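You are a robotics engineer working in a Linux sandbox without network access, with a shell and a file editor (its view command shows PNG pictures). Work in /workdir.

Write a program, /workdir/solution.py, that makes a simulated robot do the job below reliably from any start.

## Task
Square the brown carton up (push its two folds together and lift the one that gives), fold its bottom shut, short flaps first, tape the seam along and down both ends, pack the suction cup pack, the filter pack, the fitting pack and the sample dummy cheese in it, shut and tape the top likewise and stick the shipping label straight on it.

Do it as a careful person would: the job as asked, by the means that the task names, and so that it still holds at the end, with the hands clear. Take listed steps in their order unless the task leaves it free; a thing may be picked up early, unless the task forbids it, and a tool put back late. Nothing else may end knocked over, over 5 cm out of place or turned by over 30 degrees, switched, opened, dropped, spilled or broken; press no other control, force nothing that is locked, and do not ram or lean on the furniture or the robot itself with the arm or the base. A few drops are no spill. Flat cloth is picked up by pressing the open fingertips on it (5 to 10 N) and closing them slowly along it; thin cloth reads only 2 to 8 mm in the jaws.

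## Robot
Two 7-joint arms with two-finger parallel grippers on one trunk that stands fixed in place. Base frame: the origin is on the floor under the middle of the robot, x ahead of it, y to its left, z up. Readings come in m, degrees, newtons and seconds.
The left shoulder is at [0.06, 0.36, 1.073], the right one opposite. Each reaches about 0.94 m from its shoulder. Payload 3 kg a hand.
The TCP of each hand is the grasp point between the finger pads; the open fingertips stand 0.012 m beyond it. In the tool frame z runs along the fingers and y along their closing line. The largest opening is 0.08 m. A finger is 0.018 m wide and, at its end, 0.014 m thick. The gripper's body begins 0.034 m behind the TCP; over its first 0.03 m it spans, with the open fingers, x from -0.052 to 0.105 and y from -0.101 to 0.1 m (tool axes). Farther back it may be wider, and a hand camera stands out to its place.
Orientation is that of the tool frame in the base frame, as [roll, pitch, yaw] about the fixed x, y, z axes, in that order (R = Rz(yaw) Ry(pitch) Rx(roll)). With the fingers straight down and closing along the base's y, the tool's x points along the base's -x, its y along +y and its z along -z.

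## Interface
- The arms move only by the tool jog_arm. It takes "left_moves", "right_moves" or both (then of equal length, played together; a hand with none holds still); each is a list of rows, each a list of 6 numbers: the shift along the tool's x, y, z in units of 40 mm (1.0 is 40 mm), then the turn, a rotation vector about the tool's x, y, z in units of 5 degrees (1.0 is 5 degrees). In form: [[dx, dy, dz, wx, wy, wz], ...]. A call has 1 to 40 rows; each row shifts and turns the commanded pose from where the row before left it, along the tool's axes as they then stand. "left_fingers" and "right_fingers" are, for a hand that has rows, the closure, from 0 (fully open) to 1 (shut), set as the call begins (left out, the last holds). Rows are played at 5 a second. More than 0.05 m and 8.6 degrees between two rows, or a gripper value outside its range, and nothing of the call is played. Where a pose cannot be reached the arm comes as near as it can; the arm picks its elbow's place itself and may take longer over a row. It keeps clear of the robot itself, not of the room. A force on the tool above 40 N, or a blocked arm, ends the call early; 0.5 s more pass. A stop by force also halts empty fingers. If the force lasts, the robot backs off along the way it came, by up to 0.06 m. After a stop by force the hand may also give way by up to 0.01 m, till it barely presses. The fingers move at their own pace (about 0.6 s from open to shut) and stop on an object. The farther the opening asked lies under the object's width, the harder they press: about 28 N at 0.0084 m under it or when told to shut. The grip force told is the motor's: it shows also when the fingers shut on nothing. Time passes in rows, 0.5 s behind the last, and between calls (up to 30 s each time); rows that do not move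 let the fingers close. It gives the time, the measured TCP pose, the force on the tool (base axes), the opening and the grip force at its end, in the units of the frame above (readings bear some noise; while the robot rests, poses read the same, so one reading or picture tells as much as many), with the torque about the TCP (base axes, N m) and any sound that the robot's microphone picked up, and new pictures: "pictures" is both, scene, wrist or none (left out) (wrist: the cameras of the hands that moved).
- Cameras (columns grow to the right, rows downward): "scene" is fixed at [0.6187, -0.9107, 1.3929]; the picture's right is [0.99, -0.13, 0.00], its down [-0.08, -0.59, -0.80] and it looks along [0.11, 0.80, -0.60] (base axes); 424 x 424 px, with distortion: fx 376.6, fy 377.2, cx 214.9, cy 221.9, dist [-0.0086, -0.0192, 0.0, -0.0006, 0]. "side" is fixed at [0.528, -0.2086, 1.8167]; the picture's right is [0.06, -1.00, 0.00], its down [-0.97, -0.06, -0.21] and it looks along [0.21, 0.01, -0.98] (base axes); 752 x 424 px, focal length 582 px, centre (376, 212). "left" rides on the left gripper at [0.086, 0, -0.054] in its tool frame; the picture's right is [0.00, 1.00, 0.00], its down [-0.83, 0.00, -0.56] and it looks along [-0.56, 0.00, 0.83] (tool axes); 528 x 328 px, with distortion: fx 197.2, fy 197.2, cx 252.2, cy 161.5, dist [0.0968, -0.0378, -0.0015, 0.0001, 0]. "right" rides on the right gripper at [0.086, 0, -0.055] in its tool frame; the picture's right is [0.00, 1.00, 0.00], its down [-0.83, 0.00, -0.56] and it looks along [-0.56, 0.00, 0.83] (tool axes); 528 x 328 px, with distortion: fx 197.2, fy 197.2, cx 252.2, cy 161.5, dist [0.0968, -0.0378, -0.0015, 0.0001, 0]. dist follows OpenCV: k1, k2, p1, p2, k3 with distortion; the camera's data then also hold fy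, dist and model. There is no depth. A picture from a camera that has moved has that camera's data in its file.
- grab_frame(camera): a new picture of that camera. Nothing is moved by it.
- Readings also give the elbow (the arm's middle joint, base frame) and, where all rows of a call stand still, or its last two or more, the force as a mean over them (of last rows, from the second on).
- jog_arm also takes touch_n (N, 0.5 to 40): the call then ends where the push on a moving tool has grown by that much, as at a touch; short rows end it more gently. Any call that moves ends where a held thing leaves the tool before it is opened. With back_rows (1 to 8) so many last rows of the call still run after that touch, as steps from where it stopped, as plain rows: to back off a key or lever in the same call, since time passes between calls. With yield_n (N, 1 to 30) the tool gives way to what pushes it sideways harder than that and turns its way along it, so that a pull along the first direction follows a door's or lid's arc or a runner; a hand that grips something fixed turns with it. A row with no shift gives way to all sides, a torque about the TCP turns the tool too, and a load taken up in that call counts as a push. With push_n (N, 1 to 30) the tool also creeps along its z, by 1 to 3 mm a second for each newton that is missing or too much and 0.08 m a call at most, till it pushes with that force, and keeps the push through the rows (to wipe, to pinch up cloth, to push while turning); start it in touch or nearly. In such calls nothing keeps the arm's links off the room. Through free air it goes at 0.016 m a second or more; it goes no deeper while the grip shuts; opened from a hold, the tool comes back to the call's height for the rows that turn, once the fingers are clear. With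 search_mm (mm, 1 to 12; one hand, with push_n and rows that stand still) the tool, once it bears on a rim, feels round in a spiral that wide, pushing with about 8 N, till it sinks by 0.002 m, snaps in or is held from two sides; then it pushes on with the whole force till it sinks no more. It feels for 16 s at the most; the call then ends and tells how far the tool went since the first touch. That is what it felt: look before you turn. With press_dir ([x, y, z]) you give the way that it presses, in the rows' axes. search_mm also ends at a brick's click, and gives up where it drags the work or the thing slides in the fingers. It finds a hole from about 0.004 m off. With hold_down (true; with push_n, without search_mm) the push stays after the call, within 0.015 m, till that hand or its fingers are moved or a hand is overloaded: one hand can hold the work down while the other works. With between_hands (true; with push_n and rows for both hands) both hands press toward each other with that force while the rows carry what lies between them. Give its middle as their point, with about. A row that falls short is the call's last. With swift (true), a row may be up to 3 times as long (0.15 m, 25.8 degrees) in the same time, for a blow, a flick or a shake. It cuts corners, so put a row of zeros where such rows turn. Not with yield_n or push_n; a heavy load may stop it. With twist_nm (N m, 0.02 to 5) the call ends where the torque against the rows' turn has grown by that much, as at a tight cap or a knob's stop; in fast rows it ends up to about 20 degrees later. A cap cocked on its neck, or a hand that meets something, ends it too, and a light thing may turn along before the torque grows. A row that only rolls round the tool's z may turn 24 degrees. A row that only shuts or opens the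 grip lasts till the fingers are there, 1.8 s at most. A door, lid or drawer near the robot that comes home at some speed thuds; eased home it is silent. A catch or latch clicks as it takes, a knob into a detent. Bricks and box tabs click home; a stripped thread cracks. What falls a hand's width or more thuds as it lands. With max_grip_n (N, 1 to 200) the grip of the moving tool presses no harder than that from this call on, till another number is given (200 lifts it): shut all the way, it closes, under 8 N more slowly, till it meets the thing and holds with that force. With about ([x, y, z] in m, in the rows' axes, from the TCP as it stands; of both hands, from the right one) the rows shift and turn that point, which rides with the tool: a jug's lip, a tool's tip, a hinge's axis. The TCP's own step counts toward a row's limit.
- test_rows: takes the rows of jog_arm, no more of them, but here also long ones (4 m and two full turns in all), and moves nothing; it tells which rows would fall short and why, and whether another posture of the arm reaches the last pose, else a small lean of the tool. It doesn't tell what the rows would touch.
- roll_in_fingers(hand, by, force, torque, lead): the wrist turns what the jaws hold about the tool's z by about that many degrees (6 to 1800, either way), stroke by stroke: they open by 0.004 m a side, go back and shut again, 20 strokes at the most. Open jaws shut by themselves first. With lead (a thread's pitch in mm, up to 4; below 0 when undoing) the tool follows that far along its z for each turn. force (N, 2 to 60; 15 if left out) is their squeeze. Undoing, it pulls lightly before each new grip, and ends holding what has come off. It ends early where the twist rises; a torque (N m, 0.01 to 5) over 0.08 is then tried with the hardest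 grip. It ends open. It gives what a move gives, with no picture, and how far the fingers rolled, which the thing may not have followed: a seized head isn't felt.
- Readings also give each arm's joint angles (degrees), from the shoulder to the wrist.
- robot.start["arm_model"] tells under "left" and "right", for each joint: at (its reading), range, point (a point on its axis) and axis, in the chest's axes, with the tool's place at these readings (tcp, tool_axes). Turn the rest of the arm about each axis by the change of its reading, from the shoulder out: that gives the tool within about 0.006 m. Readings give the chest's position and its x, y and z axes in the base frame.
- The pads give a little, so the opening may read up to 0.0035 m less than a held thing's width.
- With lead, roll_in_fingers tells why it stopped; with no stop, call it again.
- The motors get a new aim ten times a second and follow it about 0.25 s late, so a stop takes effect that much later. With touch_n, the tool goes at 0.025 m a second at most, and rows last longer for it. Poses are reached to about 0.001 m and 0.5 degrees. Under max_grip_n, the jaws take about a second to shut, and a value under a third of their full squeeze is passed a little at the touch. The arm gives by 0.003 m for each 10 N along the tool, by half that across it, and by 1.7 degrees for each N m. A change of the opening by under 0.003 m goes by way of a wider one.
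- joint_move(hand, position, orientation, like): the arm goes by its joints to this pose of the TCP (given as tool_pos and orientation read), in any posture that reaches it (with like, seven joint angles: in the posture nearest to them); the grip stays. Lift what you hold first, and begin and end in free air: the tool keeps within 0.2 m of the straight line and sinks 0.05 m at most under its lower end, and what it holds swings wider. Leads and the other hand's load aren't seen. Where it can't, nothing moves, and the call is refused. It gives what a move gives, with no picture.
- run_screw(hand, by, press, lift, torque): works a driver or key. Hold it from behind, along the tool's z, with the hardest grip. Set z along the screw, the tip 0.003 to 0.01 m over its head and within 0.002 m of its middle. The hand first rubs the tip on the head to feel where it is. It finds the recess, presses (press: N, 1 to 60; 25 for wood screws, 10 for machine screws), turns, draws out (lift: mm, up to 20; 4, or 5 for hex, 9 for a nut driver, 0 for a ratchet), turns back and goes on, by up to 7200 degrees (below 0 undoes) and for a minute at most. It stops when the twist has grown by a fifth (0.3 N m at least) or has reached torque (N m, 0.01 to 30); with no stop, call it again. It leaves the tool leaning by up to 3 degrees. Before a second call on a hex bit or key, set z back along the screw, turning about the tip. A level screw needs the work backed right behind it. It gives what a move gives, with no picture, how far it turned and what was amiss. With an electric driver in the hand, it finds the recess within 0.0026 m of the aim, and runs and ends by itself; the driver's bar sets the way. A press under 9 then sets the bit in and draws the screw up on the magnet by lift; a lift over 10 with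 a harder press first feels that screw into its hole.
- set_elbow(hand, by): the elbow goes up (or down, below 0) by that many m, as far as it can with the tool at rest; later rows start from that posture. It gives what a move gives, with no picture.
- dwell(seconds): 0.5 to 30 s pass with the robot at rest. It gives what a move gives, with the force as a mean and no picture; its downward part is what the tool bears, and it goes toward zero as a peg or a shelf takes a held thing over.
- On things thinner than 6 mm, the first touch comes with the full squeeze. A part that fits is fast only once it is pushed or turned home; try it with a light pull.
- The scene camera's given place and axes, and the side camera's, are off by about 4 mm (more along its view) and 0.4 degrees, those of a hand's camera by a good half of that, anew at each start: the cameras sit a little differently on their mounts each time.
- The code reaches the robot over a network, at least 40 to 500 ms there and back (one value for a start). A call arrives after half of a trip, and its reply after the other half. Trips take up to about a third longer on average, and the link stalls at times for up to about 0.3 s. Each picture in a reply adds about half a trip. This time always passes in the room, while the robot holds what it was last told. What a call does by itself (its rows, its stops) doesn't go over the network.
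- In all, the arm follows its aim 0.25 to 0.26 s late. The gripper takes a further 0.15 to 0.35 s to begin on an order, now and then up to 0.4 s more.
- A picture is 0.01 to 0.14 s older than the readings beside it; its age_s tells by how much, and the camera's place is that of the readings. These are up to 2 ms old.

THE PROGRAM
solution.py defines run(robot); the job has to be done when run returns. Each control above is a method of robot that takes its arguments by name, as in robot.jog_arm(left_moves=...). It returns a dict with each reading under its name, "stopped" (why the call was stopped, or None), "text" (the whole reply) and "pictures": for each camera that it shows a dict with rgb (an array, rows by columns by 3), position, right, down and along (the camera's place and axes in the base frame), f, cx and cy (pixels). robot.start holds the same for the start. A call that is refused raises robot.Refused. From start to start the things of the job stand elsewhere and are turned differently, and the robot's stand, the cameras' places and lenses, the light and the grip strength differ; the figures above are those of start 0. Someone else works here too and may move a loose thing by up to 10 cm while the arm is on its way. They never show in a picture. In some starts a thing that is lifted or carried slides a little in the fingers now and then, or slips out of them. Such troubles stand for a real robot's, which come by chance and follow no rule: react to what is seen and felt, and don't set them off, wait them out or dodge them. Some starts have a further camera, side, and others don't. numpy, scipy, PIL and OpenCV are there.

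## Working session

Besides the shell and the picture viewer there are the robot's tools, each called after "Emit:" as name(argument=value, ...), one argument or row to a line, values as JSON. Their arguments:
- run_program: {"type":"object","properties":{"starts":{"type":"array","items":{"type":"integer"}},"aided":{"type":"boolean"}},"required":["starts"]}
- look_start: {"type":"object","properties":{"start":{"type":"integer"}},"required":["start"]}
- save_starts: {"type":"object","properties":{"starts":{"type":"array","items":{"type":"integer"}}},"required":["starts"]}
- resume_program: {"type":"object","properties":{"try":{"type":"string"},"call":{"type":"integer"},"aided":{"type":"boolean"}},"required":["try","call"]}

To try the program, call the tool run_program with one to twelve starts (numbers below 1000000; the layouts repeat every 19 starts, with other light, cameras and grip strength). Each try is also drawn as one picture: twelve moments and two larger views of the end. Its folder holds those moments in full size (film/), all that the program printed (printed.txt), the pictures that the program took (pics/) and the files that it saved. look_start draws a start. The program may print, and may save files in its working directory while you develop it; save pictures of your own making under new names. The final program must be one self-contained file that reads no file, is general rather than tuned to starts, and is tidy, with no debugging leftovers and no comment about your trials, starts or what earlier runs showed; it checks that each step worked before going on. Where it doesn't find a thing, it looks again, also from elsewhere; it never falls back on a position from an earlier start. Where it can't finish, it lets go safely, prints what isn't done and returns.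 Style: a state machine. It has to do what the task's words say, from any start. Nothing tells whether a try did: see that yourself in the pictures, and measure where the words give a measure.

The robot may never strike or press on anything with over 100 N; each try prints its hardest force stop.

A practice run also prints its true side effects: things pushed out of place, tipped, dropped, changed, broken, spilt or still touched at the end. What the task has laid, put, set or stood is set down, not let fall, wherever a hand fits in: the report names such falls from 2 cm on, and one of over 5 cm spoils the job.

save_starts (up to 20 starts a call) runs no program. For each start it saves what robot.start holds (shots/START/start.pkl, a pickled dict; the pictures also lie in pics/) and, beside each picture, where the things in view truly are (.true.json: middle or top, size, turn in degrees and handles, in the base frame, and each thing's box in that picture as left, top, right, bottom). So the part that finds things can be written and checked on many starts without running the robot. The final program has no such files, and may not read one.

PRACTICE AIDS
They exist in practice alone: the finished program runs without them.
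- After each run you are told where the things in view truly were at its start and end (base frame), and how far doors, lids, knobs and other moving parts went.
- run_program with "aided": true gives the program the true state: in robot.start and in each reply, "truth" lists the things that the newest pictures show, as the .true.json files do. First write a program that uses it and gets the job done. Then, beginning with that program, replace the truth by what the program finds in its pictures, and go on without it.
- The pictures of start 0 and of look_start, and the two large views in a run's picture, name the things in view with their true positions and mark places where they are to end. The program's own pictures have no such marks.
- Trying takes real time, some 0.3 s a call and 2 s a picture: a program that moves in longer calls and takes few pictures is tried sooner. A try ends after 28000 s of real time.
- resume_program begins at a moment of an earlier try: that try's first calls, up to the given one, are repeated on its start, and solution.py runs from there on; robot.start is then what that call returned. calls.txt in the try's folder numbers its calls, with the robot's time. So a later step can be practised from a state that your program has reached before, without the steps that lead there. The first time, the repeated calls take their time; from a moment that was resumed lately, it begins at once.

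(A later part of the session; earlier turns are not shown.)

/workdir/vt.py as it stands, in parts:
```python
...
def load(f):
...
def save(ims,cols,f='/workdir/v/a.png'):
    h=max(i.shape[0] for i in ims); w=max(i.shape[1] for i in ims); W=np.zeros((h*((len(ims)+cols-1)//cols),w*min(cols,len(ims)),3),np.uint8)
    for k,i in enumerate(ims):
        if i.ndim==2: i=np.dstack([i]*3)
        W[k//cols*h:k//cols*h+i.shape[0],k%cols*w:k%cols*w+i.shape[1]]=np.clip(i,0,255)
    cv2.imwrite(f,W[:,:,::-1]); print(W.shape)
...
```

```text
truly, at the start (base frame, m): brown carton middle [0.691, -0.274, 0.742], turned -76.0 degrees; suction cup pack middle [0.808, 0.021, 0.758], turned -81.0 degrees; brown carton inside top [0.65, -0.284, 0.818], turned -76.0 degrees; filter pack middle [0.668, -0.082, 0.76], turned 155.0 degrees; fitting pack middle [0.733, 0.198, 0.754], turned -6.0 degrees; sample dummy cheese middle [0.707, -0.002, 0.758], turned 12.0 degrees; shipping label middle [0.92, -0.097, 0.815], turned -50.0 degrees; brown carton back bottom flap middle [0.643, -0.44, 0.751], turned to 0.0 degrees (shut 90.0, open 0.0); brown carton front bottom flap middle [0.607, -0.294, 0.742], turned to 0.0 degrees (shut 90.0, open 0.0); brown carton left bottom flap middle [0.604, -0.264, 0.748], turned to 0.0 degrees (shut 90.0, open 0.0); brown carton back wall middle [0.727, -0.42, 0.751], turned to 178.0 degrees (shut 90.0, open 0.0); brown carton left wall middle [0.684, -0.245, 0.748], turned to 2.0 degrees (shut 90.0, open 0.0); brown carton back top flap middle [0.81, -0.399, 0.751], turned to 0.0 degrees (shut 90.0, open 0.0); brown carton left top flap middle [0.764, -0.225, 0.748], turned to 0.0 degrees (shut 90.0, open 0.0); brown carton front top flap middle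 [0.775, -0.254, 0.742], turned to 0.0 degrees (shut 90.0, open 0.0)
truly, at the end (base frame, m): brown carton middle [0.696, -0.034, 0.79], turned 179.0 degrees; suction cup pack middle [0.743, 0.044, 0.765], turned 179.0 degrees; brown carton inside top [0.697, 0.043, 0.748], turned 179.0 degrees; filter pack middle [0.662, 0.045, 0.767], turned 0.0 degrees; fitting pack middle [0.656, 0.046, 0.801], turned 179.0 degrees; sample dummy cheese middle [0.734, 0.043, 0.801], turned 58.0 degrees; shipping label middle [0.689, 0.017, 0.841], turned -90.0 degrees; blue tape gun middle [0.776, -0.702, 0.769], turned 17.0 degrees; brown carton back top flap middle [0.693, 0.082, 0.838], turned to 89.9 degrees (shut 90.0, open 0.0); brown carton back wall middle [0.693, 0.12, 0.79], turned to 92.0 degrees (shut 90.0, open 0.0)
truly, parts that move: brown carton back bottom flap turns from 90 (shut) to 0 (open) degrees: 0 at the start, -110.1 to 90.3 on the way, 90 at the end; brown carton front bottom flap turns from 90 (shut) to 0 (open) degrees: 0 at the start, -105.3 to 90.3 on the way, 90 at the end; brown carton left bottom flap turns from 90 (shut) to 0 (open) degrees: 0 at the start, -5.5 to 108.8 on the way, 89.7 at the end; brown carton back wall turns from 90 (shut) to 0 (open) degrees: 178 at the start, 47.5 to 178 on the way, 92 at the end; brown carton left wall turns from 90 (shut) to 0 (open) degrees: 2 at the start, 2 to 132.5 on the way, 88 at the end; brown carton back top flap turns from 90 (shut) to 0 (open) degrees: 0 at the start, -108 to 90.3 on the way, 89.9 at the end; brown carton left top flap turns from 90 (shut) to 0 (open) degrees: 0 at the start, 0 to 96.5 on the way, 89.8 at the end; brown carton front top flap turns from 90 (shut) to 0 (open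) degrees: 0 at the start, -108.8 to 90.3 on the way, 90.1 at the end
pack: stopped in row 5 (left hand): the held thing left the tool; the commanded pose is now the measured one
The job is done.

start 125: the program ran to its end; ended at 1090 s after 398 calls; force stops 0; side effects: none; picture: runs/063_start125/film.png
truly, at the start (base frame, m): brown carton middle [0.686, -0.232, 0.742], turned -72.0 degrees; suction cup pack middle [0.782, 0.138, 0.758], turned 78.0 degrees; brown carton inside top [0.646, -0.246, 0.818], turned -72.0 degrees; filter pack middle [0.713, -0.043, 0.76], turned 80.0 degrees; fitting pack middle [0.865, -0.016, 0.754], turned 12.0 degrees; sample dummy cheese middle [0.652, 0.159, 0.758], turned -41.0 degrees; shipping label middle [0.891, 0.094, 0.815], turned -93.0 degrees; brown carton left bottom flap middle [0.599, -0.23, 0.748], turned to 0.0 degrees (shut 90.0, open 0.0); brown carton front bottom flap middle [0.604, -0.26, 0.742], turned to 0.0 degrees (shut 90.0, open 0.0); brown carton left wall middle [0.677, -0.204, 0.748], turned to 2.0 degrees (shut 90.0, open 0.0); brown carton back bottom flap middle [0.652, -0.402, 0.751], turned to 0.0 degrees (shut 90.0, open 0.0); brown carton back wall middle [0.734, -0.375, 0.751], turned to 178.0 degrees (shut 90.0, open 0.0); brown carton left top flap middle [0.755, -0.178, 0.748], turned to 0.0 degrees (shut 90.0, open 0.0); brown carton front top flap middle [0.768, -0.205, 0.742], turned to 0.0 degrees (shut 90.0, open 0.0); brown carton back top flap middle [0.816, -0.347, 0.751], turned to 0.0 degrees (shut 90.0, open 0.0); label feeder middle [0.916, 0.093, 0.777], turned -93.0 degrees
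truly, at the end (base frame, m): brown carton middle [0.701, -0.289, 0.79], turned -180.0 degrees; suction cup pack middle [0.747, -0.211, 0.765], turned 1.0 degrees; brown carton inside top [0.7, -0.212, 0.748], turned -180.0 degrees; filter pack middle [0.659, -0.213, 0.767], turned 0.0 degrees; fitting pack middle [0.658, -0.212, 0.801], turned -179.0 degrees; sample dummy cheese middle [0.734, -0.212, 0.801], turned -70.0 degrees; shipping label middle [0.695, -0.241, 0.84], turned -90.0 degrees; blue tape gun middle [0.771, -0.61, 0.769], turned -11.0 degrees; label feeder middle [0.916, 0.093, 0.777], turned -93.0 degrees; brown carton front top flap middle [0.701, -0.251, 0.838], turned to 90.1 degrees (shut 90.0, open 0.0); brown carton back top flap middle [0.695, -0.173, 0.838], turned to 90.0 degrees (shut 90.0, open 0.0); brown carton back wall middle [0.695, -0.135, 0.79], turned to 92.1 degrees (shut 90.0, open 0.0)
truly, parts that move: brown carton left bottom flap turns from 90 (shut) to 0 (open) degrees: 0 at the start, -6.3 to 107.8 on the way, 89.7 at the end; brown carton front bottom flap turns from 90 (shut) to 0 (open) degrees: 0 at the start, -108.7 to 90.3 on the way, 90 at the end; brown carton left wall turns from 90 (shut) to 0 (open) degrees: 2 at the start, 2 to 133.2 on the way, 87.9 at the end; brown carton back bottom flap turns from 90 (shut) to 0 (open) degrees: 0 at the start, -108.6 to 90.3 on the way, 90 at the end; brown carton back wall turns from 90 (shut) to 0 (open) degrees: 178 at the start, 46.8 to 178 on the way, 92.1 at the end; brown carton left top flap turns from 90 (shut) to 0 (open) degrees: 0 at the start, 0 to 99.4 on the way, 89.8 at the end; brown carton front top flap turns from 90 (shut) to 0 (open) degrees: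 0 at the start, -109.1 to 90.3 on the way, 90.1 at the end; brown carton back top flap turns from 90 (shut) to 0 (open) degrees: 0 at the start, -109.3 to 90.3 on the way, 90 at the end
The job is done.

start 126: the program ran to its end; ended at 939 s after 379 calls; force stops 0; side effects: none; picture: runs/063_start126/film.png
truly, at the start (base frame, m): brown carton middle [0.641, -0.248, 0.742], turned -76.0 degrees; suction cup pack middle [0.665, 0.19, 0.758], turned 158.0 degrees; brown carton inside top [0.601, -0.258, 0.818], turned -76.0 degrees; filter pack middle [0.655, -0.025, 0.76], turned -115.0 degrees; fitting pack middle [0.665, 0.095, 0.754], turned -35.0 degrees; sample dummy cheese middle [0.743, -0.059, 0.758], turned 159.0 degrees; shipping label middle [0.868, -0.027, 0.815], turned -95.0 degrees; brown carton left bottom flap middle [0.554, -0.238, 0.748], turned to 0.0 degrees (shut 90.0, open 0.0); brown carton front bottom flap middle [0.558, -0.269, 0.742], turned to 0.0 degrees (shut 90.0, open 0.0); brown carton left wall middle [0.634, -0.219, 0.748], turned to 2.0 degrees (shut 90.0, open 0.0); brown carton back bottom flap middle [0.593, -0.414, 0.751], turned to 0.0 degrees (shut 90.0, open 0.0); brown carton back wall middle [0.677, -0.394, 0.751], turned to 178.0 degrees (shut 90.0, open 0.0); brown carton left top flap middle [0.714, -0.199, 0.748], turned to 0.0 degrees (shut 90.0, open 0.0); brown carton front top flap middle [0.725, -0.227, 0.742], turned to 0.0 degrees (shut 90.0, open 0.0); brown carton back top flap middle [0.761, -0.373, 0.751], turned to 0.0 degrees (shut 90.0, open 0.0); label feeder middle [0.894, -0.029, 0.777], turned -95.0 degrees
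truly, at the end (base frame, m): brown carton middle [0.705, -0.3, 0.79], turned -178.0 degrees; suction cup pack middle [0.749, -0.219, 0.765], turned 2.0 degrees; brown carton inside top [0.703, -0.224, 0.748], turned -178.0 degrees; filter pack middle [0.66, -0.224, 0.767], turned -178.0 degrees; fitting pack middle [0.658, -0.223, 0.801], turned 2.0 degrees; sample dummy cheese middle [0.741, -0.221, 0.801], turned 170.0 degrees; shipping label middle [0.694, -0.254, 0.84], turned -88.0 degrees; blue tape gun middle [0.757, -0.626, 0.769], turned -15.0 degrees; brown carton front top flap middle [0.704, -0.262, 0.838], turned to 90.1 degrees (shut 90.0, open 0.0); label feeder middle [0.894, -0.029, 0.777], turned -95.0 degrees; brown carton back wall middle [0.694, -0.147, 0.79], turned to 92.5 degrees (shut 90.0, open 0.0); brown carton back top flap middle [0.695, -0.185, 0.838], turned to 90.1 degrees (shut 90.0, open 0.0)
truly, parts that move: brown carton left bottom flap turns from 90 (shut) to 0 (open) degrees: 0 at the start, -4.6 to 109.1 on the way, 89.7 at the end; brown carton front bottom flap turns from 90 (shut) to 0 (open) degrees: 0 at the start, -109.1 to 90.3 on the way, 90 at the end; brown carton left wall turns from 90 (shut) to 0 (open) degrees: 2 at the start, 2 to 134.7 on the way, 87.5 at the end; brown carton back bottom flap turns from 90 (shut) to 0 (open) degrees: 0 at the start, -107.3 to 90.3 on the way, 90 at the end; brown carton back wall turns from 90 (shut) to 0 (open) degrees: 178 at the start, 45.3 to 178 on the way, 92.5 at the end; brown carton left top flap turns from 90 (shut) to 0 (open) degrees: 0 at the start, 0 to 96.2 on the way, 89.8 at the end; brown carton front top flap turns from 90 (shut) to 0 (open) degrees: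 0 at the start, -109.2 to 90.3 on the way, 90.1 at the end; brown carton back top flap turns from 90 (shut) to 0 (open) degrees: 0 at the start, -107.9 to 90.3 on the way, 90.1 at the end
pack: stopped in row 4 (right hand): the held thing left the tool; the commanded pose is now the measured one
The job is done.
```

```bash
cd /workdir; awk '/STATE return_gun/{c++} c>=1' runs/063_start119/log.txt | cut -c1-200 | head -60; ls runs/063_start119 runs/063_start119/film | head -80 | tr '\n' ' '
```

```text
STATE return_gun call 166 t=444 06:18:03
# 167 return_gun:1884 t=449 R[0.678 -0.375 1.015] F[-1.3 0.3 0.4] w0.0003 g25 q[-33 26 18 104 56 78 34] >>heard: thud STOP stopped in row 20 (right hand): the held thing left the tool; the commanded p
PRINT return_gun: stopped in row 20 (right hand): the held thing left the tool; the commanded pose is now the measured one
STATE return_gun call 167 t=449 06:18:12
# 168 travel:1256 t=453 R[0.717 -0.679 0.981] F[0.2 0.3 -1.1] w0.0795 g0 q[-27 53 5 49 -10 93 -22]
# 169 look right ['see_gun', 'look_from']
    find gun None None
# 170 travel:1256 t=455 R[0.663 -0.599 1.081] F[-1.3 0.6 -0.7] w0.0795 g0 q[-25 28 7 76 -8 90 -18]
# 171 look right ['see_gun', 'look_from']
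    find gun None None
# 172 travel:1256 t=457 R[0.724 -0.520 1.083] F[0.6 0.3 0.8] w0.0795 g0 q[-18 38 9 60 -8 98 -10]
# 173 look right ['see_gun', 'look_from']
    find gun None None
# 174 travel:1256 t=461 R[0.670 -0.713 1.077] F[0.1 0.0 0.9] w0.0795 g0 q[-31 44 6 51 -11 99 -27]
# 175 look right ['see_gun', 'look_from']
    find gun None None
STATE fetch_gun call 175 t=461 06:18:31
# 176 travel:1256 t=465 L[0.663 0.180 1.082] F[-0.9 -0.5 0.1] w0.0562 g0 q[8 24 9 82 0 89 17]
# 177 travel:1256 t=469 R[0.697 -0.216 1.092] F[-0.3 0.2 1.1] w0.0795 g0 q[-3 31 21 72 -6 93 17]
# 178 look right ['see_box', 'look_from']
    box [ 0.693  -0.2106  0.912 ] yaw 1.4 skew 0.4 score 0.57 taped 0.018
# 179 travel:1256 t=472 R[0.684 -0.581 1.082] F[-0.9 0.1 -0.4] w0.0795 g0 q[-24 32 9 70 -9 93 -16]
# 180 look right ['see_fallen_gun', 'look_from']
    fallen gun None None
# 181 travel:1256 t=475 R[0.757 -0.331 1.075] F[0.0 0.1 -1.0] w0.0795 g0 q[-5 44 13 51 -7 101 6]
# 182 look right ['see_fallen_gun', 'look_from']
    fallen gun (array([ 0.894, -0.291]), -155, -1) None
# 183 travel:1256 t=477 R[0.767 -0.322 1.042] F[0.4 0.1 -0.4] w0.0795 g0 q[-4 46 13 52 -8 97 6]
# 184 look right ['see_fallen_gun', 'look_from']
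    fallen gun (array([ 0.894, -0.291]), -155, -1) None
# 185 travel:1256 t=485 R[0.684 -0.568 0.915] F[-0.2 0.0 0.9] w0.0031 g0 q[-50 41 30 89 10 68 -119]
# 186 slide_gun:1929 t=489 R[0.768 -0.326 0.902] F[0.1 -0.8 -1.3] w0.0031 g0 q[-31 47 35 86 8 56 -100]
# 187 slide_gun:1930 t=491 R[0.768 -0.326 0.877] F[0.0 0.7 2.0] w0.0031 g0 q[-30 49 34 86 8 54 -100] STOP touch
# 188 slide_gun:1934 t=494 R[0.793 -0.380 0.862] F[0.0 0.2 0.5] w0.0031 g0 q[-30 56 32 74 6 60 -103]
# 189 slide_gun:1938 t=496 R[0.793 -0.381 0.952] F[0.4 -0.4 -1.1] w0.0031 g0 q[-32 49 34 74 8 67 -100]
STATE fetch_gun call 189 t=496 06:19:22
# 190 travel:1256 t=500 R[0.697 -0.209 1.095] F[-0.7 0.6 0.0] w0.0798 g0 q[0 31 17 71 -4 94 17]
# 191 look right ['see_box', 'look_from']
    box [ 0.693  -0.2102  0.912 ] yaw 1.4 skew 0.4 score 0.55 taped 0.018
# 192 travel:1256 t=504 R[0.684 -0.581 1.080] F[0.7 -0.1 -0.3] w0.0798 g0 q[-22 32 5 70 -7 93 -16]
# 193 look right ['see_fallen_gun', 'look_from']
    fallen gun None None
# 194 travel:1256 t=507 R[0.758 -0.332 1.076] F[-0.3 -1.0 -0.9] w0.0798 g0 q[-4 44 12 52 -7 100 5]
# 195 look right ['see_fallen_gun', 'look_from']
    fallen gun (array([ 0.895, -0.3  ]), -160, -1) None
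# 196 travel:1256 t=509 R[0.767 -0.324 1.041] F[0.2 0.3 -0.7] w0.0798 g0 q[-4 47 12 50 -7 98 6]
# 197 look right ['see_fallen_gun', 'look_from']
    fallen gun (array([ 0.895, -0.3  ]), -160, -1) None
# 198 travel:1256 t=518 R[0.686 -0.563 0.914] F[0.3 0.2 0.9] w0.0044 g0 q[-48 41 29 89 12 68 -119]
# 199 slide_gun:1929 t=522 R[0.767 -0.326 0.902] F[-0.1 0.8 0.7] w0.0044 g0 q[-29 46 32 87 12 56 -101]
# 200 slide_gun:1930 t=524 R[0.766 -0.326 0.867] F[0.9 -0.7 1.0] w0.0044 g0 q[-28 49 31 86 11 53 -102] STOP touch
# 201 slide_gun:1934 t=527 R[0.786 -0.383 0.865] F[0.2 -0.3 3.6] w0.0044 g0 q[-29 54 30 77 9 60 -105]
# 202 slide_gun:1938 t=530 R[0.787 -0.382 0.953] F[-0.3 1.0 1.2] w0.0044 g0 q[-31 47 31 76 10 67 -102]
STATE fetch_gun call 202 t=530 06:20:12
# 203 travel:1256 t=534 R[0.698 -0.208 1.094] F[-0.8 0.6 -0.2] w0.0795 g0 q[2 30 15 71 -3 94 16]
# 204 look right ['see_box', 'look_from']
    box [ 0.693  -0.2102  0.912 ] yaw 1.4 skew 0.4 score 0.55 taped 0.018
# 205 travel:1256 t=538 R[0.682 -0.582 1.082] F[0.6 -0.6 -0.8] w0.0795 g0 q[-20 31 3 71 -6 93 -17]
# 206 look right ['see_fallen_gun', 'look_from']
    fallen gun None None
runs/063_start119: calls.txt film film.png log.txt pics printed.txt shot_004_right.pkl shot_005_left.pkl shot_007_right.pkl shot_013_left.pkl shot_023_left.pkl shot_026_right.pkl shot_036_right.pkl shot_039_left.pkl shot_046_left.pkl shot_049_right.pkl shot_056_right.pkl shot_073_right.pkl shot_084_right.pkl shot_114_right.pkl shot_116_right.pkl shot_122_left.pkl shot_124_left.pkl shot_126_left.pkl shot_169_right.pkl shot_171_right.pkl shot_173_right.pkl shot_175_right.pkl shot_178_right.pkl shot_180_right.pkl shot_182_right.pkl shot_184_right.pkl shot_191_right.pkl shot_193_right.pkl shot_195_right.pkl shot_197_right.pkl shot_204_right.pkl shot_206_right.pkl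 shot_208_right.pkl shot_210_right.pkl shot_217_right.pkl shot_219_right.pkl shot_221_right.pkl shot_223_right.pkl shot_230_right.pkl shot_232_right.pkl shot_234_right.pkl shot_236_right.pkl shot_243_right.pkl shot_245_right.pkl shot_247_right.pkl shot_249_right.pkl shot_256_right.pkl shot_258_right.pkl shot_260_right.pkl shot_262_right.pkl shot_269_right.pkl shot_271_right.pkl shot_273_right.pkl shot_275_right.pkl shot_281_right.pkl shot_283_right.pkl shot_285_right.pkl shot_287_right.pkl shot_293_right.pkl shot_295_right.pkl shot_297_right.pkl shot_299_right.pkl shot_305_right.pkl shot_307_right.pkl shot_309_right.pkl shot_311_right.pkl shot_317_right.pkl shot_319_right.pkl shot_322_right.pkl shot_333_right.pkl shot_343_right.pkl solution.py state_000_survey.pkl 
```

```bash
cd /workdir && awk '/STATE take_label/{c++} c>=1' runs/063_start117/log.txt | cut -c1-220 | head -60; echo ======; awk '/STATE fold_right_flap/{c++} c>=1' runs/063_start122/log.txt | grep -n -B12 -A8 "doesn't fold" | cut -c1-200 | head -60
```

```text
STATE take_label_top call 352 t=960 06:33:56
# 353 travel:1256 t=966 R[0.665 -0.600 1.081] F[0.8 0.4 1.3] w0.0802 g0 q[-15 29 -7 75 -2 91 -21]
# 354 travel:1256 t=969 L[0.740 0.096 0.962] F[0.2 -0.2 -0.1] w0.0798 g0 q[18 53 4 52 2 90 21]
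# 355 look left ['take_label', 'look_from']
    find shipping label at 0.867 0.069 yaw 0 score 0.79
# 356 travel:1256 t=974 L[0.779 0.069 0.826] F[-0.2 -0.3 0.6] w0.0400 g0 q[51 63 -46 80 -92 -7 48]
# 357 reach_in:1280 t=977 L[0.812 0.070 0.822] F[-0.1 -0.1 0.1] w0.0400 g0 q[41 62 -34 76 -78 -2 25]
# 358 take_label:2086 t=979 L[0.811 0.070 0.822] F[-2.5 0.0 0.2] w0.0101 g1 q[40 62 -33 77 -77 -1 23]
# 359 take_label:2087 t=981 L[0.817 0.069 0.839] F[-0.6 0.7 -0.3] w0.0099 g0 q[38 59 -29 78 -74 1 17]
# 360 take_label:2088 t=983 L[0.817 0.068 0.839] F[0.6 0.3 2.5] w0.0003 g31 q[38 59 -29 78 -74 1 17]
# 361 take_label:2089 t=986 L[0.772 0.068 0.893] F[0.2 -0.4 0.1] w0.0003 g31 q[48 49 -37 91 -82 -1 26]
STATE lay_label_top call 361 t=986 06:34:33
# 362 travel:1256 t=990 L[0.641 -0.234 0.905] F[0.2 -0.1 -0.7] w0.0003 g31 q[55 53 -9 72 -51 35 -2]
# 363 lay_label:2109 t=991 L[0.643 -0.234 0.874] F[-0.2 0.7 -0.3] w0.0003 g31 q[55 57 -10 70 -51 34 0]
# 364 travel:1256 t=997 R[0.767 -0.236 0.914] F[-0.3 -0.9 0.3] w0.0802 g0 q[-6 54 26 60 -18 84 -162]
# 365 look right ['g', 'lay_label']
    find label end at 0.692 -0.235 yaw -1 score 0.51
# 366 lay_label:2121 t=1002 L[0.677 -0.236 0.879] F[0.6 -0.9 7.0] w0.0003 g31 q[51 63 -7 58 -46 38 -8]
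# 367 look right ['g', 'lay_label']
    find label end at 0.719 -0.235 yaw -1 score 0.56
# 368 lay_label:2121 t=1005 L[0.684 -0.237 0.879] F[0.9 0.1 8.7] w0.0003 g31 q[51 64 -6 55 -45 40 -8]
# 369 look right ['g', 'lay_label']
    find label end at 0.726 -0.235 yaw -1 score 0.57
STATE press_label_top call 369 t=1005 06:35:39
# 370 press_label:2130 t=1007 R[0.758 -0.237 0.904] F[0.5 -0.1 -0.3] w0.0319 g0 q[-6 54 26 62 -18 84 -162] STOP stopped in row 4 (left hand): the force on the tool passed its limit at 40 N (the readings are from after th
PRINT press_label: stopped in row 4 (left hand): the force on the tool passed its limit at 40 N (the readings are from after the stop); the commanded pose is now the measured one
# 371 open_and_rise:1239 t=1009 R[0.758 -0.236 0.903] F[-0.4 -0.6 -0.2] w0.0520 g0 q[-6 54 26 63 -18 83 -162]
# 372 open_and_rise:1241 t=1011 R[0.769 -0.237 0.958] F[0.4 -0.6 0.5] w0.0520 g0 q[-4 55 26 52 -17 92 -164]
# 373 travel:1256 t=1017 R[0.662 -0.600 1.082] F[-0.4 0.9 0.7] w0.0520 g0 q[-15 28 -7 76 -2 90 -21]
# 374 open_and_rise:1239 t=1019 L[0.679 -0.239 0.879] F[0.8 0.8 1.1] w0.0204 g0 q[51 64 -6 56 -46 39 -8]
# 375 open_and_rise:1241 t=1020 L[0.651 -0.240 0.923] F[0.3 0.9 -0.1] w0.0204 g0 q[53 54 -7 66 -47 40 -6]
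# 376 travel:1256 t=1025 L[0.661 0.180 1.080] F[-0.2 0.2 0.4] w0.0204 g0 q[19 24 -4 82 5 89 14]
STATE check_label_top call 376 t=1025 06:36:26
# 377 travel:1256 t=1028 R[0.697 -0.205 1.016] F[-0.3 -0.5 0.2] w0.0796 g0 q[9 32 5 80 1 84 13]
# 378 look right ['see_box', 'look_from']
    box [ 0.6754 -0.208   0.8379] yaw -2.0 skew 1.4 score 0.54 taped 0.018
# 379 travel:1256 t=1032 R[0.664 -0.601 1.082] F[0.5 -0.3 0.9] w0.0796 g0 q[-15 28 -7 75 -2 91 -21]
    find shipping label at 0.723 -0.236 yaw 1 score 0.63
PRINT The job is done.
END t=1032 calls 379
======
1-STATE fold_right_flap call 89 t=259 06:12:04
2-# 90 fold_right_flap:1676 t=262 R[0.732 -0.386 0.935] F[0.9 0.1 1.2] w0.0799 g0 q[-36 40 31 92 24 63 -114]
3-# 91 fold_down:1684 t=264 R[0.732 -0.283 0.972] F[-0.7 -2.3 2.5] w0.0236 g0 q[-35 38 38 95 34 61 -112]
4-# 92 fold_down:1685 t=268 R[0.732 -0.245 0.937] F[-1.8 -0.5 8.5] w0.0237 g1 q[-32 42 38 96 34 56 -113] STOP touch
5:PRINT fold_right_flap: the right flap doesn't fold down
6-# 93 open_and_rise:1239 t=270 R[0.733 -0.245 0.939] F[2.1 -1.5 6.8] w0.0433 g0 q[-32 42 38 96 34 56 -113]
7-# 94 open_and_rise:1241 t=272 R[0.733 -0.278 0.975] F[0.1 -0.1 0.1] w0.0436 g0 q[-35 38 38 95 34 61 -112]
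8-# 95 travel:1256 t=276 R[0.662 -0.599 1.081] F[-0.5 0.1 -0.3] w0.0436 g0 q[-25 28 7 76 -8 91 -18]
9-STATE fold_right_flap call 95 t=276 06:12:33
10-# 96 fold_right_flap:1676 t=280 R[0.734 -0.385 0.933] F[-0.9 -0.2 0.7] w0.0793 g0 q[-38 41 34 91 22 63 -112]
11-# 97 fold_down:1684 t=283 R[0.731 -0.284 0.971] F[-0.6 0.2 -0.8] w0.0240 g0 q[-38 40 41 96 32 60 -112]
12-# 98 fold_down:1685 t=287 R[0.733 -0.247 0.937] F[-1.2 0.5 7.6] w0.0241 g0 q[-34 43 41 96 32 55 -111] STOP touch
13:PRINT fold_right_flap: the right flap doesn't fold down
14-# 99 open_and_rise:1239 t=289 R[0.735 -0.247 0.939] F[1.6 -1.7 7.4] w0.0434 g0 q[-34 43 41 96 32 55 -111]
15-# 100 open_and_rise:1241 t=290 R[0.733 -0.277 0.972] F[1.1 0.5 0.1] w0.0435 g0 q[-38 40 41 95 31 60 -111]
16-# 101 travel:1256 t=294 R[0.664 -0.603 1.081] F[0.3 -0.1 0.5] w0.0435 g0 q[-27 29 9 75 -9 91 -17]
17-STATE fold_right_flap call 101 t=294 06:13:03
18-# 102 fold_right_flap:1676 t=298 R[0.732 -0.381 0.937] F[1.1 -0.6 -0.1] w0.0802 g0 q[-40 42 37 92 20 63 -111]
19-# 103 fold_down:1684 t=301 R[0.731 -0.285 0.970] F[0.2 0.3 -0.5] w0.0239 g0 q[-40 41 44 96 30 59 -110]
20-# 104 fold_down:1685 t=305 R[0.734 -0.244 0.934] F[1.1 -0.7 13.4] w0.0242 g1 q[-36 44 43 96 29 54 -111]
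21-# 105 fold_right_flap:1680 t=307 L[0.712 -0.140 1.031] F[-0.2 -0.5 -0.5] w0.0239 g0 q[-5 57 56 76 4 36 -69]
```

```bash
cd /workdir && cat vt.py | head -40; cat mont.py; rm -f v/a.png; python3 - <<'E'
exec(open('/workdir/vt.py').read())
ims=[]
for f in ['119/shot_182_right','119/shot_197_right','119/shot_210_right','119/shot_262_right','119/shot_319_right','117/shot_365_right','117/shot_367_right']:
    S=load('/workdir/runs/063_start'+f+'.pkl'); ims.append(S.colour.clip(0,255).astype(np.uint8)[::-1,::-1])
fs=sorted(glob.glob('/workdir/runs/063_start122/shot_*right.pkl'))[-4:-2]
for f in fs: S=load(f); ims.append(S.colour.clip(0,255).astype(np.uint8)[::-1,::-1])
save(ims,3)
E
grep -h "label end" runs/05[58]*/log.txt runs/063*/log.txt | wc -l
for d in runs/055_* runs/058_* runs/063_*; do awk '/STATE lay_label/{c=1} c&&/label end/{printf "%s/%s/%s/%s  ",$5,$6,$8,$10} /^ *box /{if(!c)b=$3} END{print " box",b,FILENAME}' $d/log.txt; done
```

```text
import glob,pickle,json,os
for f in ('p1_arms','p2_shot','p3_find','p4_box'):
    if os.path.exists(f'/workdir/src/{f}.py'): exec(open(f'/workdir/src/{f}.py').read())
np.set_printoptions(precision=3, suppress=True, linewidth=200)
def truth(s):
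    d={}
    for f in sorted(glob.glob(f'/workdir/shots/{s}/pics/*.true.json')):
        for x in json.load(open(f))['things']: d[x['name']]=x
    return d
def starts(): return sorted(int(x) for x in os.listdir('/workdir/shots'))
def alltruth():
    T={}
    for s in starts(): T.setdefault(s%19,{}).update(truth(s))
    return T
def startshots(s,cal=True):
    D=pickle.load(open(f'/workdir/shots/{s}/start.pkl','rb')); d=D['pictures']; out=[]
    for h in HANDS:
        tool=Pose(np.array(D[h+'_tool_pos']),Rotation.from_euler('xyz',D[h+'_orientation'],degrees=True).as_matrix())
        S=Shot(d[h],tool); S=Shot(d[h],tool,S.find_mount(S) if cal else (0,0,0)); out.append(S.balance(S.wood(.74)))
    return out
def load(f):
    p=pickle.load(open(f,'rb')); p['rgb']=cv2.imdecode(p['rgb'],1)
    if 'tool' in p: tool=Pose(*p['tool'])
    else:
        R=np.array([p[k] for k in('right','down','along')]).T@Shot.AXES; tool=Pose(np.array(p['position'])-R@Shot.PLACE,R)
    S=Shot(p,tool,p.get('mount',(0,0,0)))
    if 'mount' not in p: S=Shot(p,tool,S.find_mount(S))
    S.truth=p['truth']; S.caller=p['caller']; S.name=f; S.tool=tool; S.extra=p.get('extra')
    return S.balance(p['wood'] if 'wood' in p else S.wood(.74))
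def gridpts(c,yaw,hx,hy,res):
    a=heading(yaw); b=np.cross(Z,a); xs=np.arange(-hx,hx+1e-9,res); ys=np.arange(hy,-hy-1e-9,-res)
    return np.array(c)+xs[None,:,None]*a+ys[:,None,None]*b
def save(ims,cols,f='/workdir/v/a.png'):
    h=max(i.shape[0] for i in ims); w=max(i.shape[1] for i in ims); W=np.zeros((h*((len(ims)+cols-1)//cols),w*min(cols,len(ims)),3),np.uint8)
    for k,i in enumerate(ims):
        if i.ndim==2: i=np.dstack([i]*3)
        W[k//cols*h:k//cols*h+i.shape[0],k%cols*w:k%cols*w+i.shape[1]]=np.clip(i,0,255)
    cv2.imwrite(f,W[:,:,::-1]); print(W.shape)
def truebox(T,rim):
    if 'brown carton' not in T or 'brown carton back wall' not in T: return None
import sys,glob
from PIL import Image, ImageDraw
# usage: mont.py out cols scale files...
out,cols,sc=sys.argv[1],int(sys.argv[2]),float(sys.argv[3]); fs=sys.argv[4:]
ims=[]
for f in fs:
    crop=None
    if '@' in f: f,c=f.split('@'); crop=tuple(map(int,c.split(',')))
    im=Image.open(f).convert('RGB')
    if f.endswith(('left.png','right.png')) and crop is None: im=im.rotate(180)
    if crop: im=im.crop(crop)
    im=im.resize((int(im.width*sc),int(im.height*sc)),Image.LANCZOS)
    ImageDraw.Draw(im).text((3,3),f.split('/')[-1][:-4],fill=(255,255,0)); ims.append(im)
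w=max(i.width for i in ims); h=max(i.height for i in ims)
W=Image.new('RGB',(w*min(cols,len(ims)),h*((len(ims)+cols-1)//cols)))
for i,im in enumerate(ims): W.paste(im,((i%cols)*w,(i//cols)*h))
W.save(out); print(W.size)
(984, 1584, 3)
34
0.727/-0.238/1/0.54   box 0.6952 runs/055_start100/log.txt
0.708/-0.281/1/0.53   box 0.6747 runs/055_start101/log.txt
0.721/-0.241/-1/0.54   box 0.6897 runs/055_start102/log.txt
0.729/-0.239/1/0.52   box 0.6968 runs/055_start91/log.txt
0.721/-0.235/1/0.52   box 0.6931 runs/055_start92/log.txt
 box 0.6932 runs/055_start93/log.txt
0.725/-0.234/1/0.53   box 0.6952 runs/055_start94/log.txt
0.725/-0.235/1/0.55   box 0.6944 runs/055_start95/log.txt
0.722/-0.239/1/0.52   box 0.6907 runs/055_start96/log.txt
0.721/-0.240/1/0.52   box 0.686 runs/055_start97/log.txt
0.725/-0.238/1/0.50   box 0.6929 runs/055_start98/log.txt
0.722/-0.235/1/0.53   box 0.6908 runs/055_start99/log.txt
0.726/-0.240/2/0.51   box 0.6921 runs/058_start103/log.txt
0.726/-0.219/1/0.49   box 0.6928 runs/058_start104/log.txt
0.718/0.004/-1/0.64   box 0.0274 runs/058_start105/log.txt
0.728/-0.239/3/0.59   box 0.6981 runs/058_start106/log.txt
0.723/-0.254/1/0.55   box 0.6912 runs/058_start107/log.txt
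0.725/-0.243/1/0.55   box 0.6939 runs/058_start108/log.txt
0.724/-0.241/1/0.51   box 0.6931 runs/058_start109/log.txt
 box 0.6875 runs/058_start110/log.txt
0.726/-0.238/1/0.55   box 0.6974 runs/058_start111/log.txt
 box 0.7018 runs/058_start112/log.txt
0.719/-0.234/3/0.55   box 0.6847 runs/058_start113/log.txt
 box 0.6754 runs/058_start114/log.txt
0.720/-0.234/1/0.52   box 0.6908 runs/063_start115/log.txt
0.725/-0.233/-2/0.52   box 0.6914 runs/063_start116/log.txt
0.692/-0.235/-1/0.51  0.719/-0.235/-1/0.56  0.726/-0.235/-1/0.57   box 0.6948 runs/063_start117/log.txt
0.726/-0.237/1/0.55   box 0.6974 runs/063_start118/log.txt
 box 0.693 runs/063_start119/log.txt
0.706/-0.284/-1/0.51   box 0.6798 runs/063_start120/log.txt
0.723/-0.238/1/0.53   box 0.6921 runs/063_start121/log.txt
0.691/-0.240/-1/0.50  0.725/-0.236/1/0.55   box 0.6963 runs/063_start122/log.txt
0.717/-0.218/1/0.54   box 0.6868 runs/063_start123/log.txt
0.723/0.017/-1/0.54   box 0.0446 runs/063_start124/log.txt
0.728/-0.242/1/0.52   box 0.6965 runs/063_start125/log.txt
0.729/-0.252/3/0.51   box 0.6989 runs/063_start126/log.txt
```

View /workdir/v/a.png

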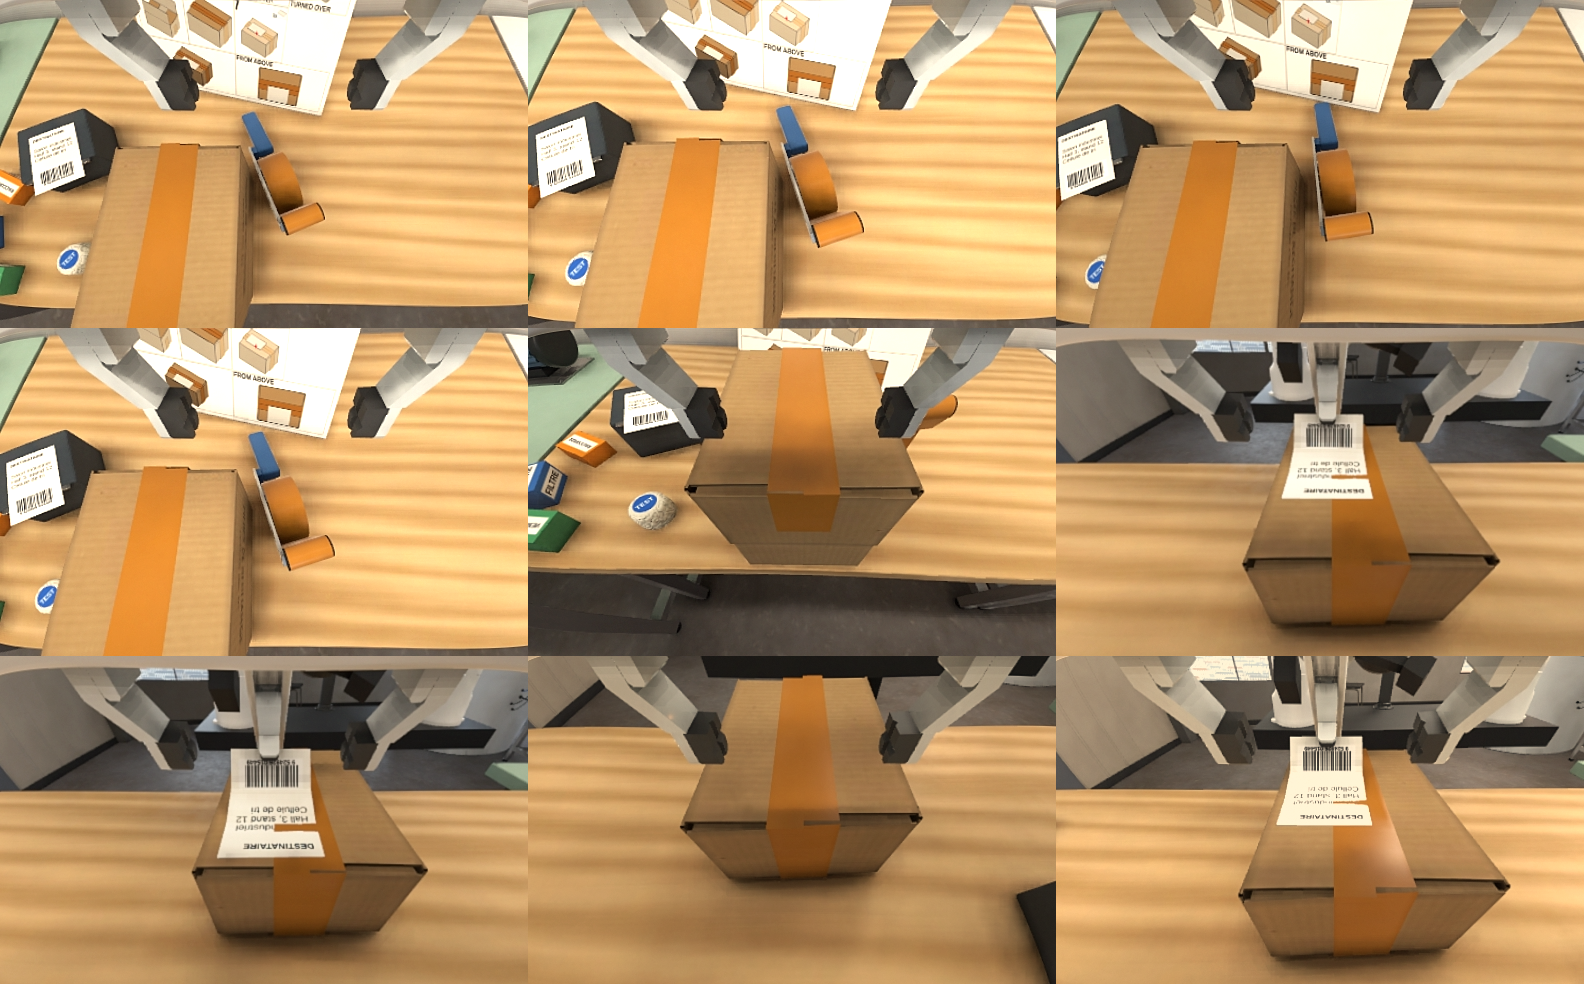

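```bash
cd /workdir && grep -B22 -A6 "PRINT pack: stopped in row 6 (left" runs/063_start116/log.txt | cut -c1-190; grep -B8 "not to be felt" runs/063_start118/log.txt | cut -c1-190
```

```text
# 189 open_and_rise:1239 t=477 L[0.662 0.567 1.076] F[-0.4 0.5 -0.1] w0.0798 g0 q[-22 26 6 80 -7 89 -16]
STATE check_packed_top call 189 t=477 06:19:41
# 190 travel:1256 t=481 R[0.697 -0.210 1.024] F[1.5 0.1 -0.3] w0.0799 g0 q[-1 32 18 80 -5 84 18]
# 191 look right ['see_box', 'look_from']
    box [ 0.6938 -0.206   0.8377] yaw -1.4 skew 1.4 score 0.65 spread 0.018
    find suction cup pack NONE
    tumbled suction cup pack None | true None None None
    find suction cup pack NONE
    tumbled suction cup pack None | true None None None
STATE pack_top call 191 t=481 06:19:49
# 192 travel:1256 t=489 R[0.622 0.192 0.867] F[-0.3 0.1 0.0] w0.0799 g0 q[27 66 37 52 -36 71 -97]
# 193 look right ['pack', 'hover']
    find suction cup pack at 0.654 0.133 yaw 153 score 0.86
STATE pack_top call 193 t=489 06:19:58
# 194 travel:1256 t=496 R[0.663 -0.602 1.078] F[0.4 0.8 0.0] w0.0799 g0 q[-30 29 13 76 -10 90 -16]
# 195 travel:1256 t=501 L[0.657 0.132 0.877] F[-0.4 -0.6 0.3] w0.0798 g0 q[-4 33 27 106 -20 45 -86]
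# 196 look left ['shift_item', 'hover']
    find suction cup pack at 0.654 0.133 yaw 153 score 0.85
# 197 travel_down:1442 t=503 L[0.653 0.135 0.801] F[0.2 0.9 0.3] w0.0033 g0 q[-2 41 24 106 -26 38 -83]
# 198 shift_item:1475 t=505 L[0.653 0.134 0.788] F[0.1 -0.8 1.0] w0.0033 g0 q[-2 42 24 106 -27 37 -82] STOP touch
# 199 shift_item:1477 t=507 L[0.653 0.135 0.788] F[-2.7 0.2 6.9] w0.0039 g1 q[-2 42 24 106 -27 37 -83]
# 200 shift_item:1478 t=509 L[0.678 0.128 0.788] F[-0.4 0.5 2.0] w0.0036 g0 q[-1 46 24 99 -26 40 -84] STOP stopped in row 6 (left hand): the force on the tool passed its limit at 40 N (the r
PRINT pack: stopped in row 6 (left hand): the force on the tool passed its limit at 40 N (the readings are from after the stop); the commanded pose is now the measured one
# 201 open_and_rise:1239 t=510 R[0.663 -0.603 1.078] F[-0.6 -0.2 -0.1] w0.0799 g0 q[-30 29 13 76 -10 90 -16]
# 202 open_and_rise:1239 t=512 L[0.678 0.128 0.788] F[-0.2 -0.7 -0.4] w0.0234 g0 q[-1 46 24 99 -26 40 -84]
# 203 open_and_rise:1241 t=513 L[0.678 0.129 0.843] F[0.1 0.7 -0.5] w0.0234 g0 q[-3 40 26 101 -24 45 -86]
# 204 travel:1256 t=518 L[0.662 0.179 1.082] F[-0.1 0.0 0.3] w0.0234 g0 q[4 24 14 82 -1 89 18]
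STATE check_packed_top call 204 t=518 06:20:34
# 205 travel:1256 t=521 R[0.696 -0.205 1.016] F[0.9 -0.5 -0.5] w0.0799 g0 q[-3 33 21 80 -7 83 19]
# 13 look left ['search', 'look_from']
    find shipping label at 0.922 0.114 yaw 0 score 0.62
STATE clear_room call 13 t=36 06:05:34
# 14 travel:1256 t=43 L[0.806 0.128 0.878] F[0.0 0.4 1.2] w0.0803 g0 q[15 58 4 57 -4 66 18]
# 15 look left ['shift_item', 'hover']
    find suction cup pack at 0.805 0.127 yaw 113 score 0.86
# 16 travel_down:1442 t=46 L[0.806 0.126 0.800] F[0.6 -0.1 0.8] w0.0035 g0 q[16 65 3 56 -4 59 19]
# 17 shift_item:1475 t=49 L[0.803 0.128 0.763] F[0.9 0.0 -0.5] w0.0035 g0 q[16 68 3 55 -4 56 19]
PRINT clear_room: the suction cup pack is not to be felt
```

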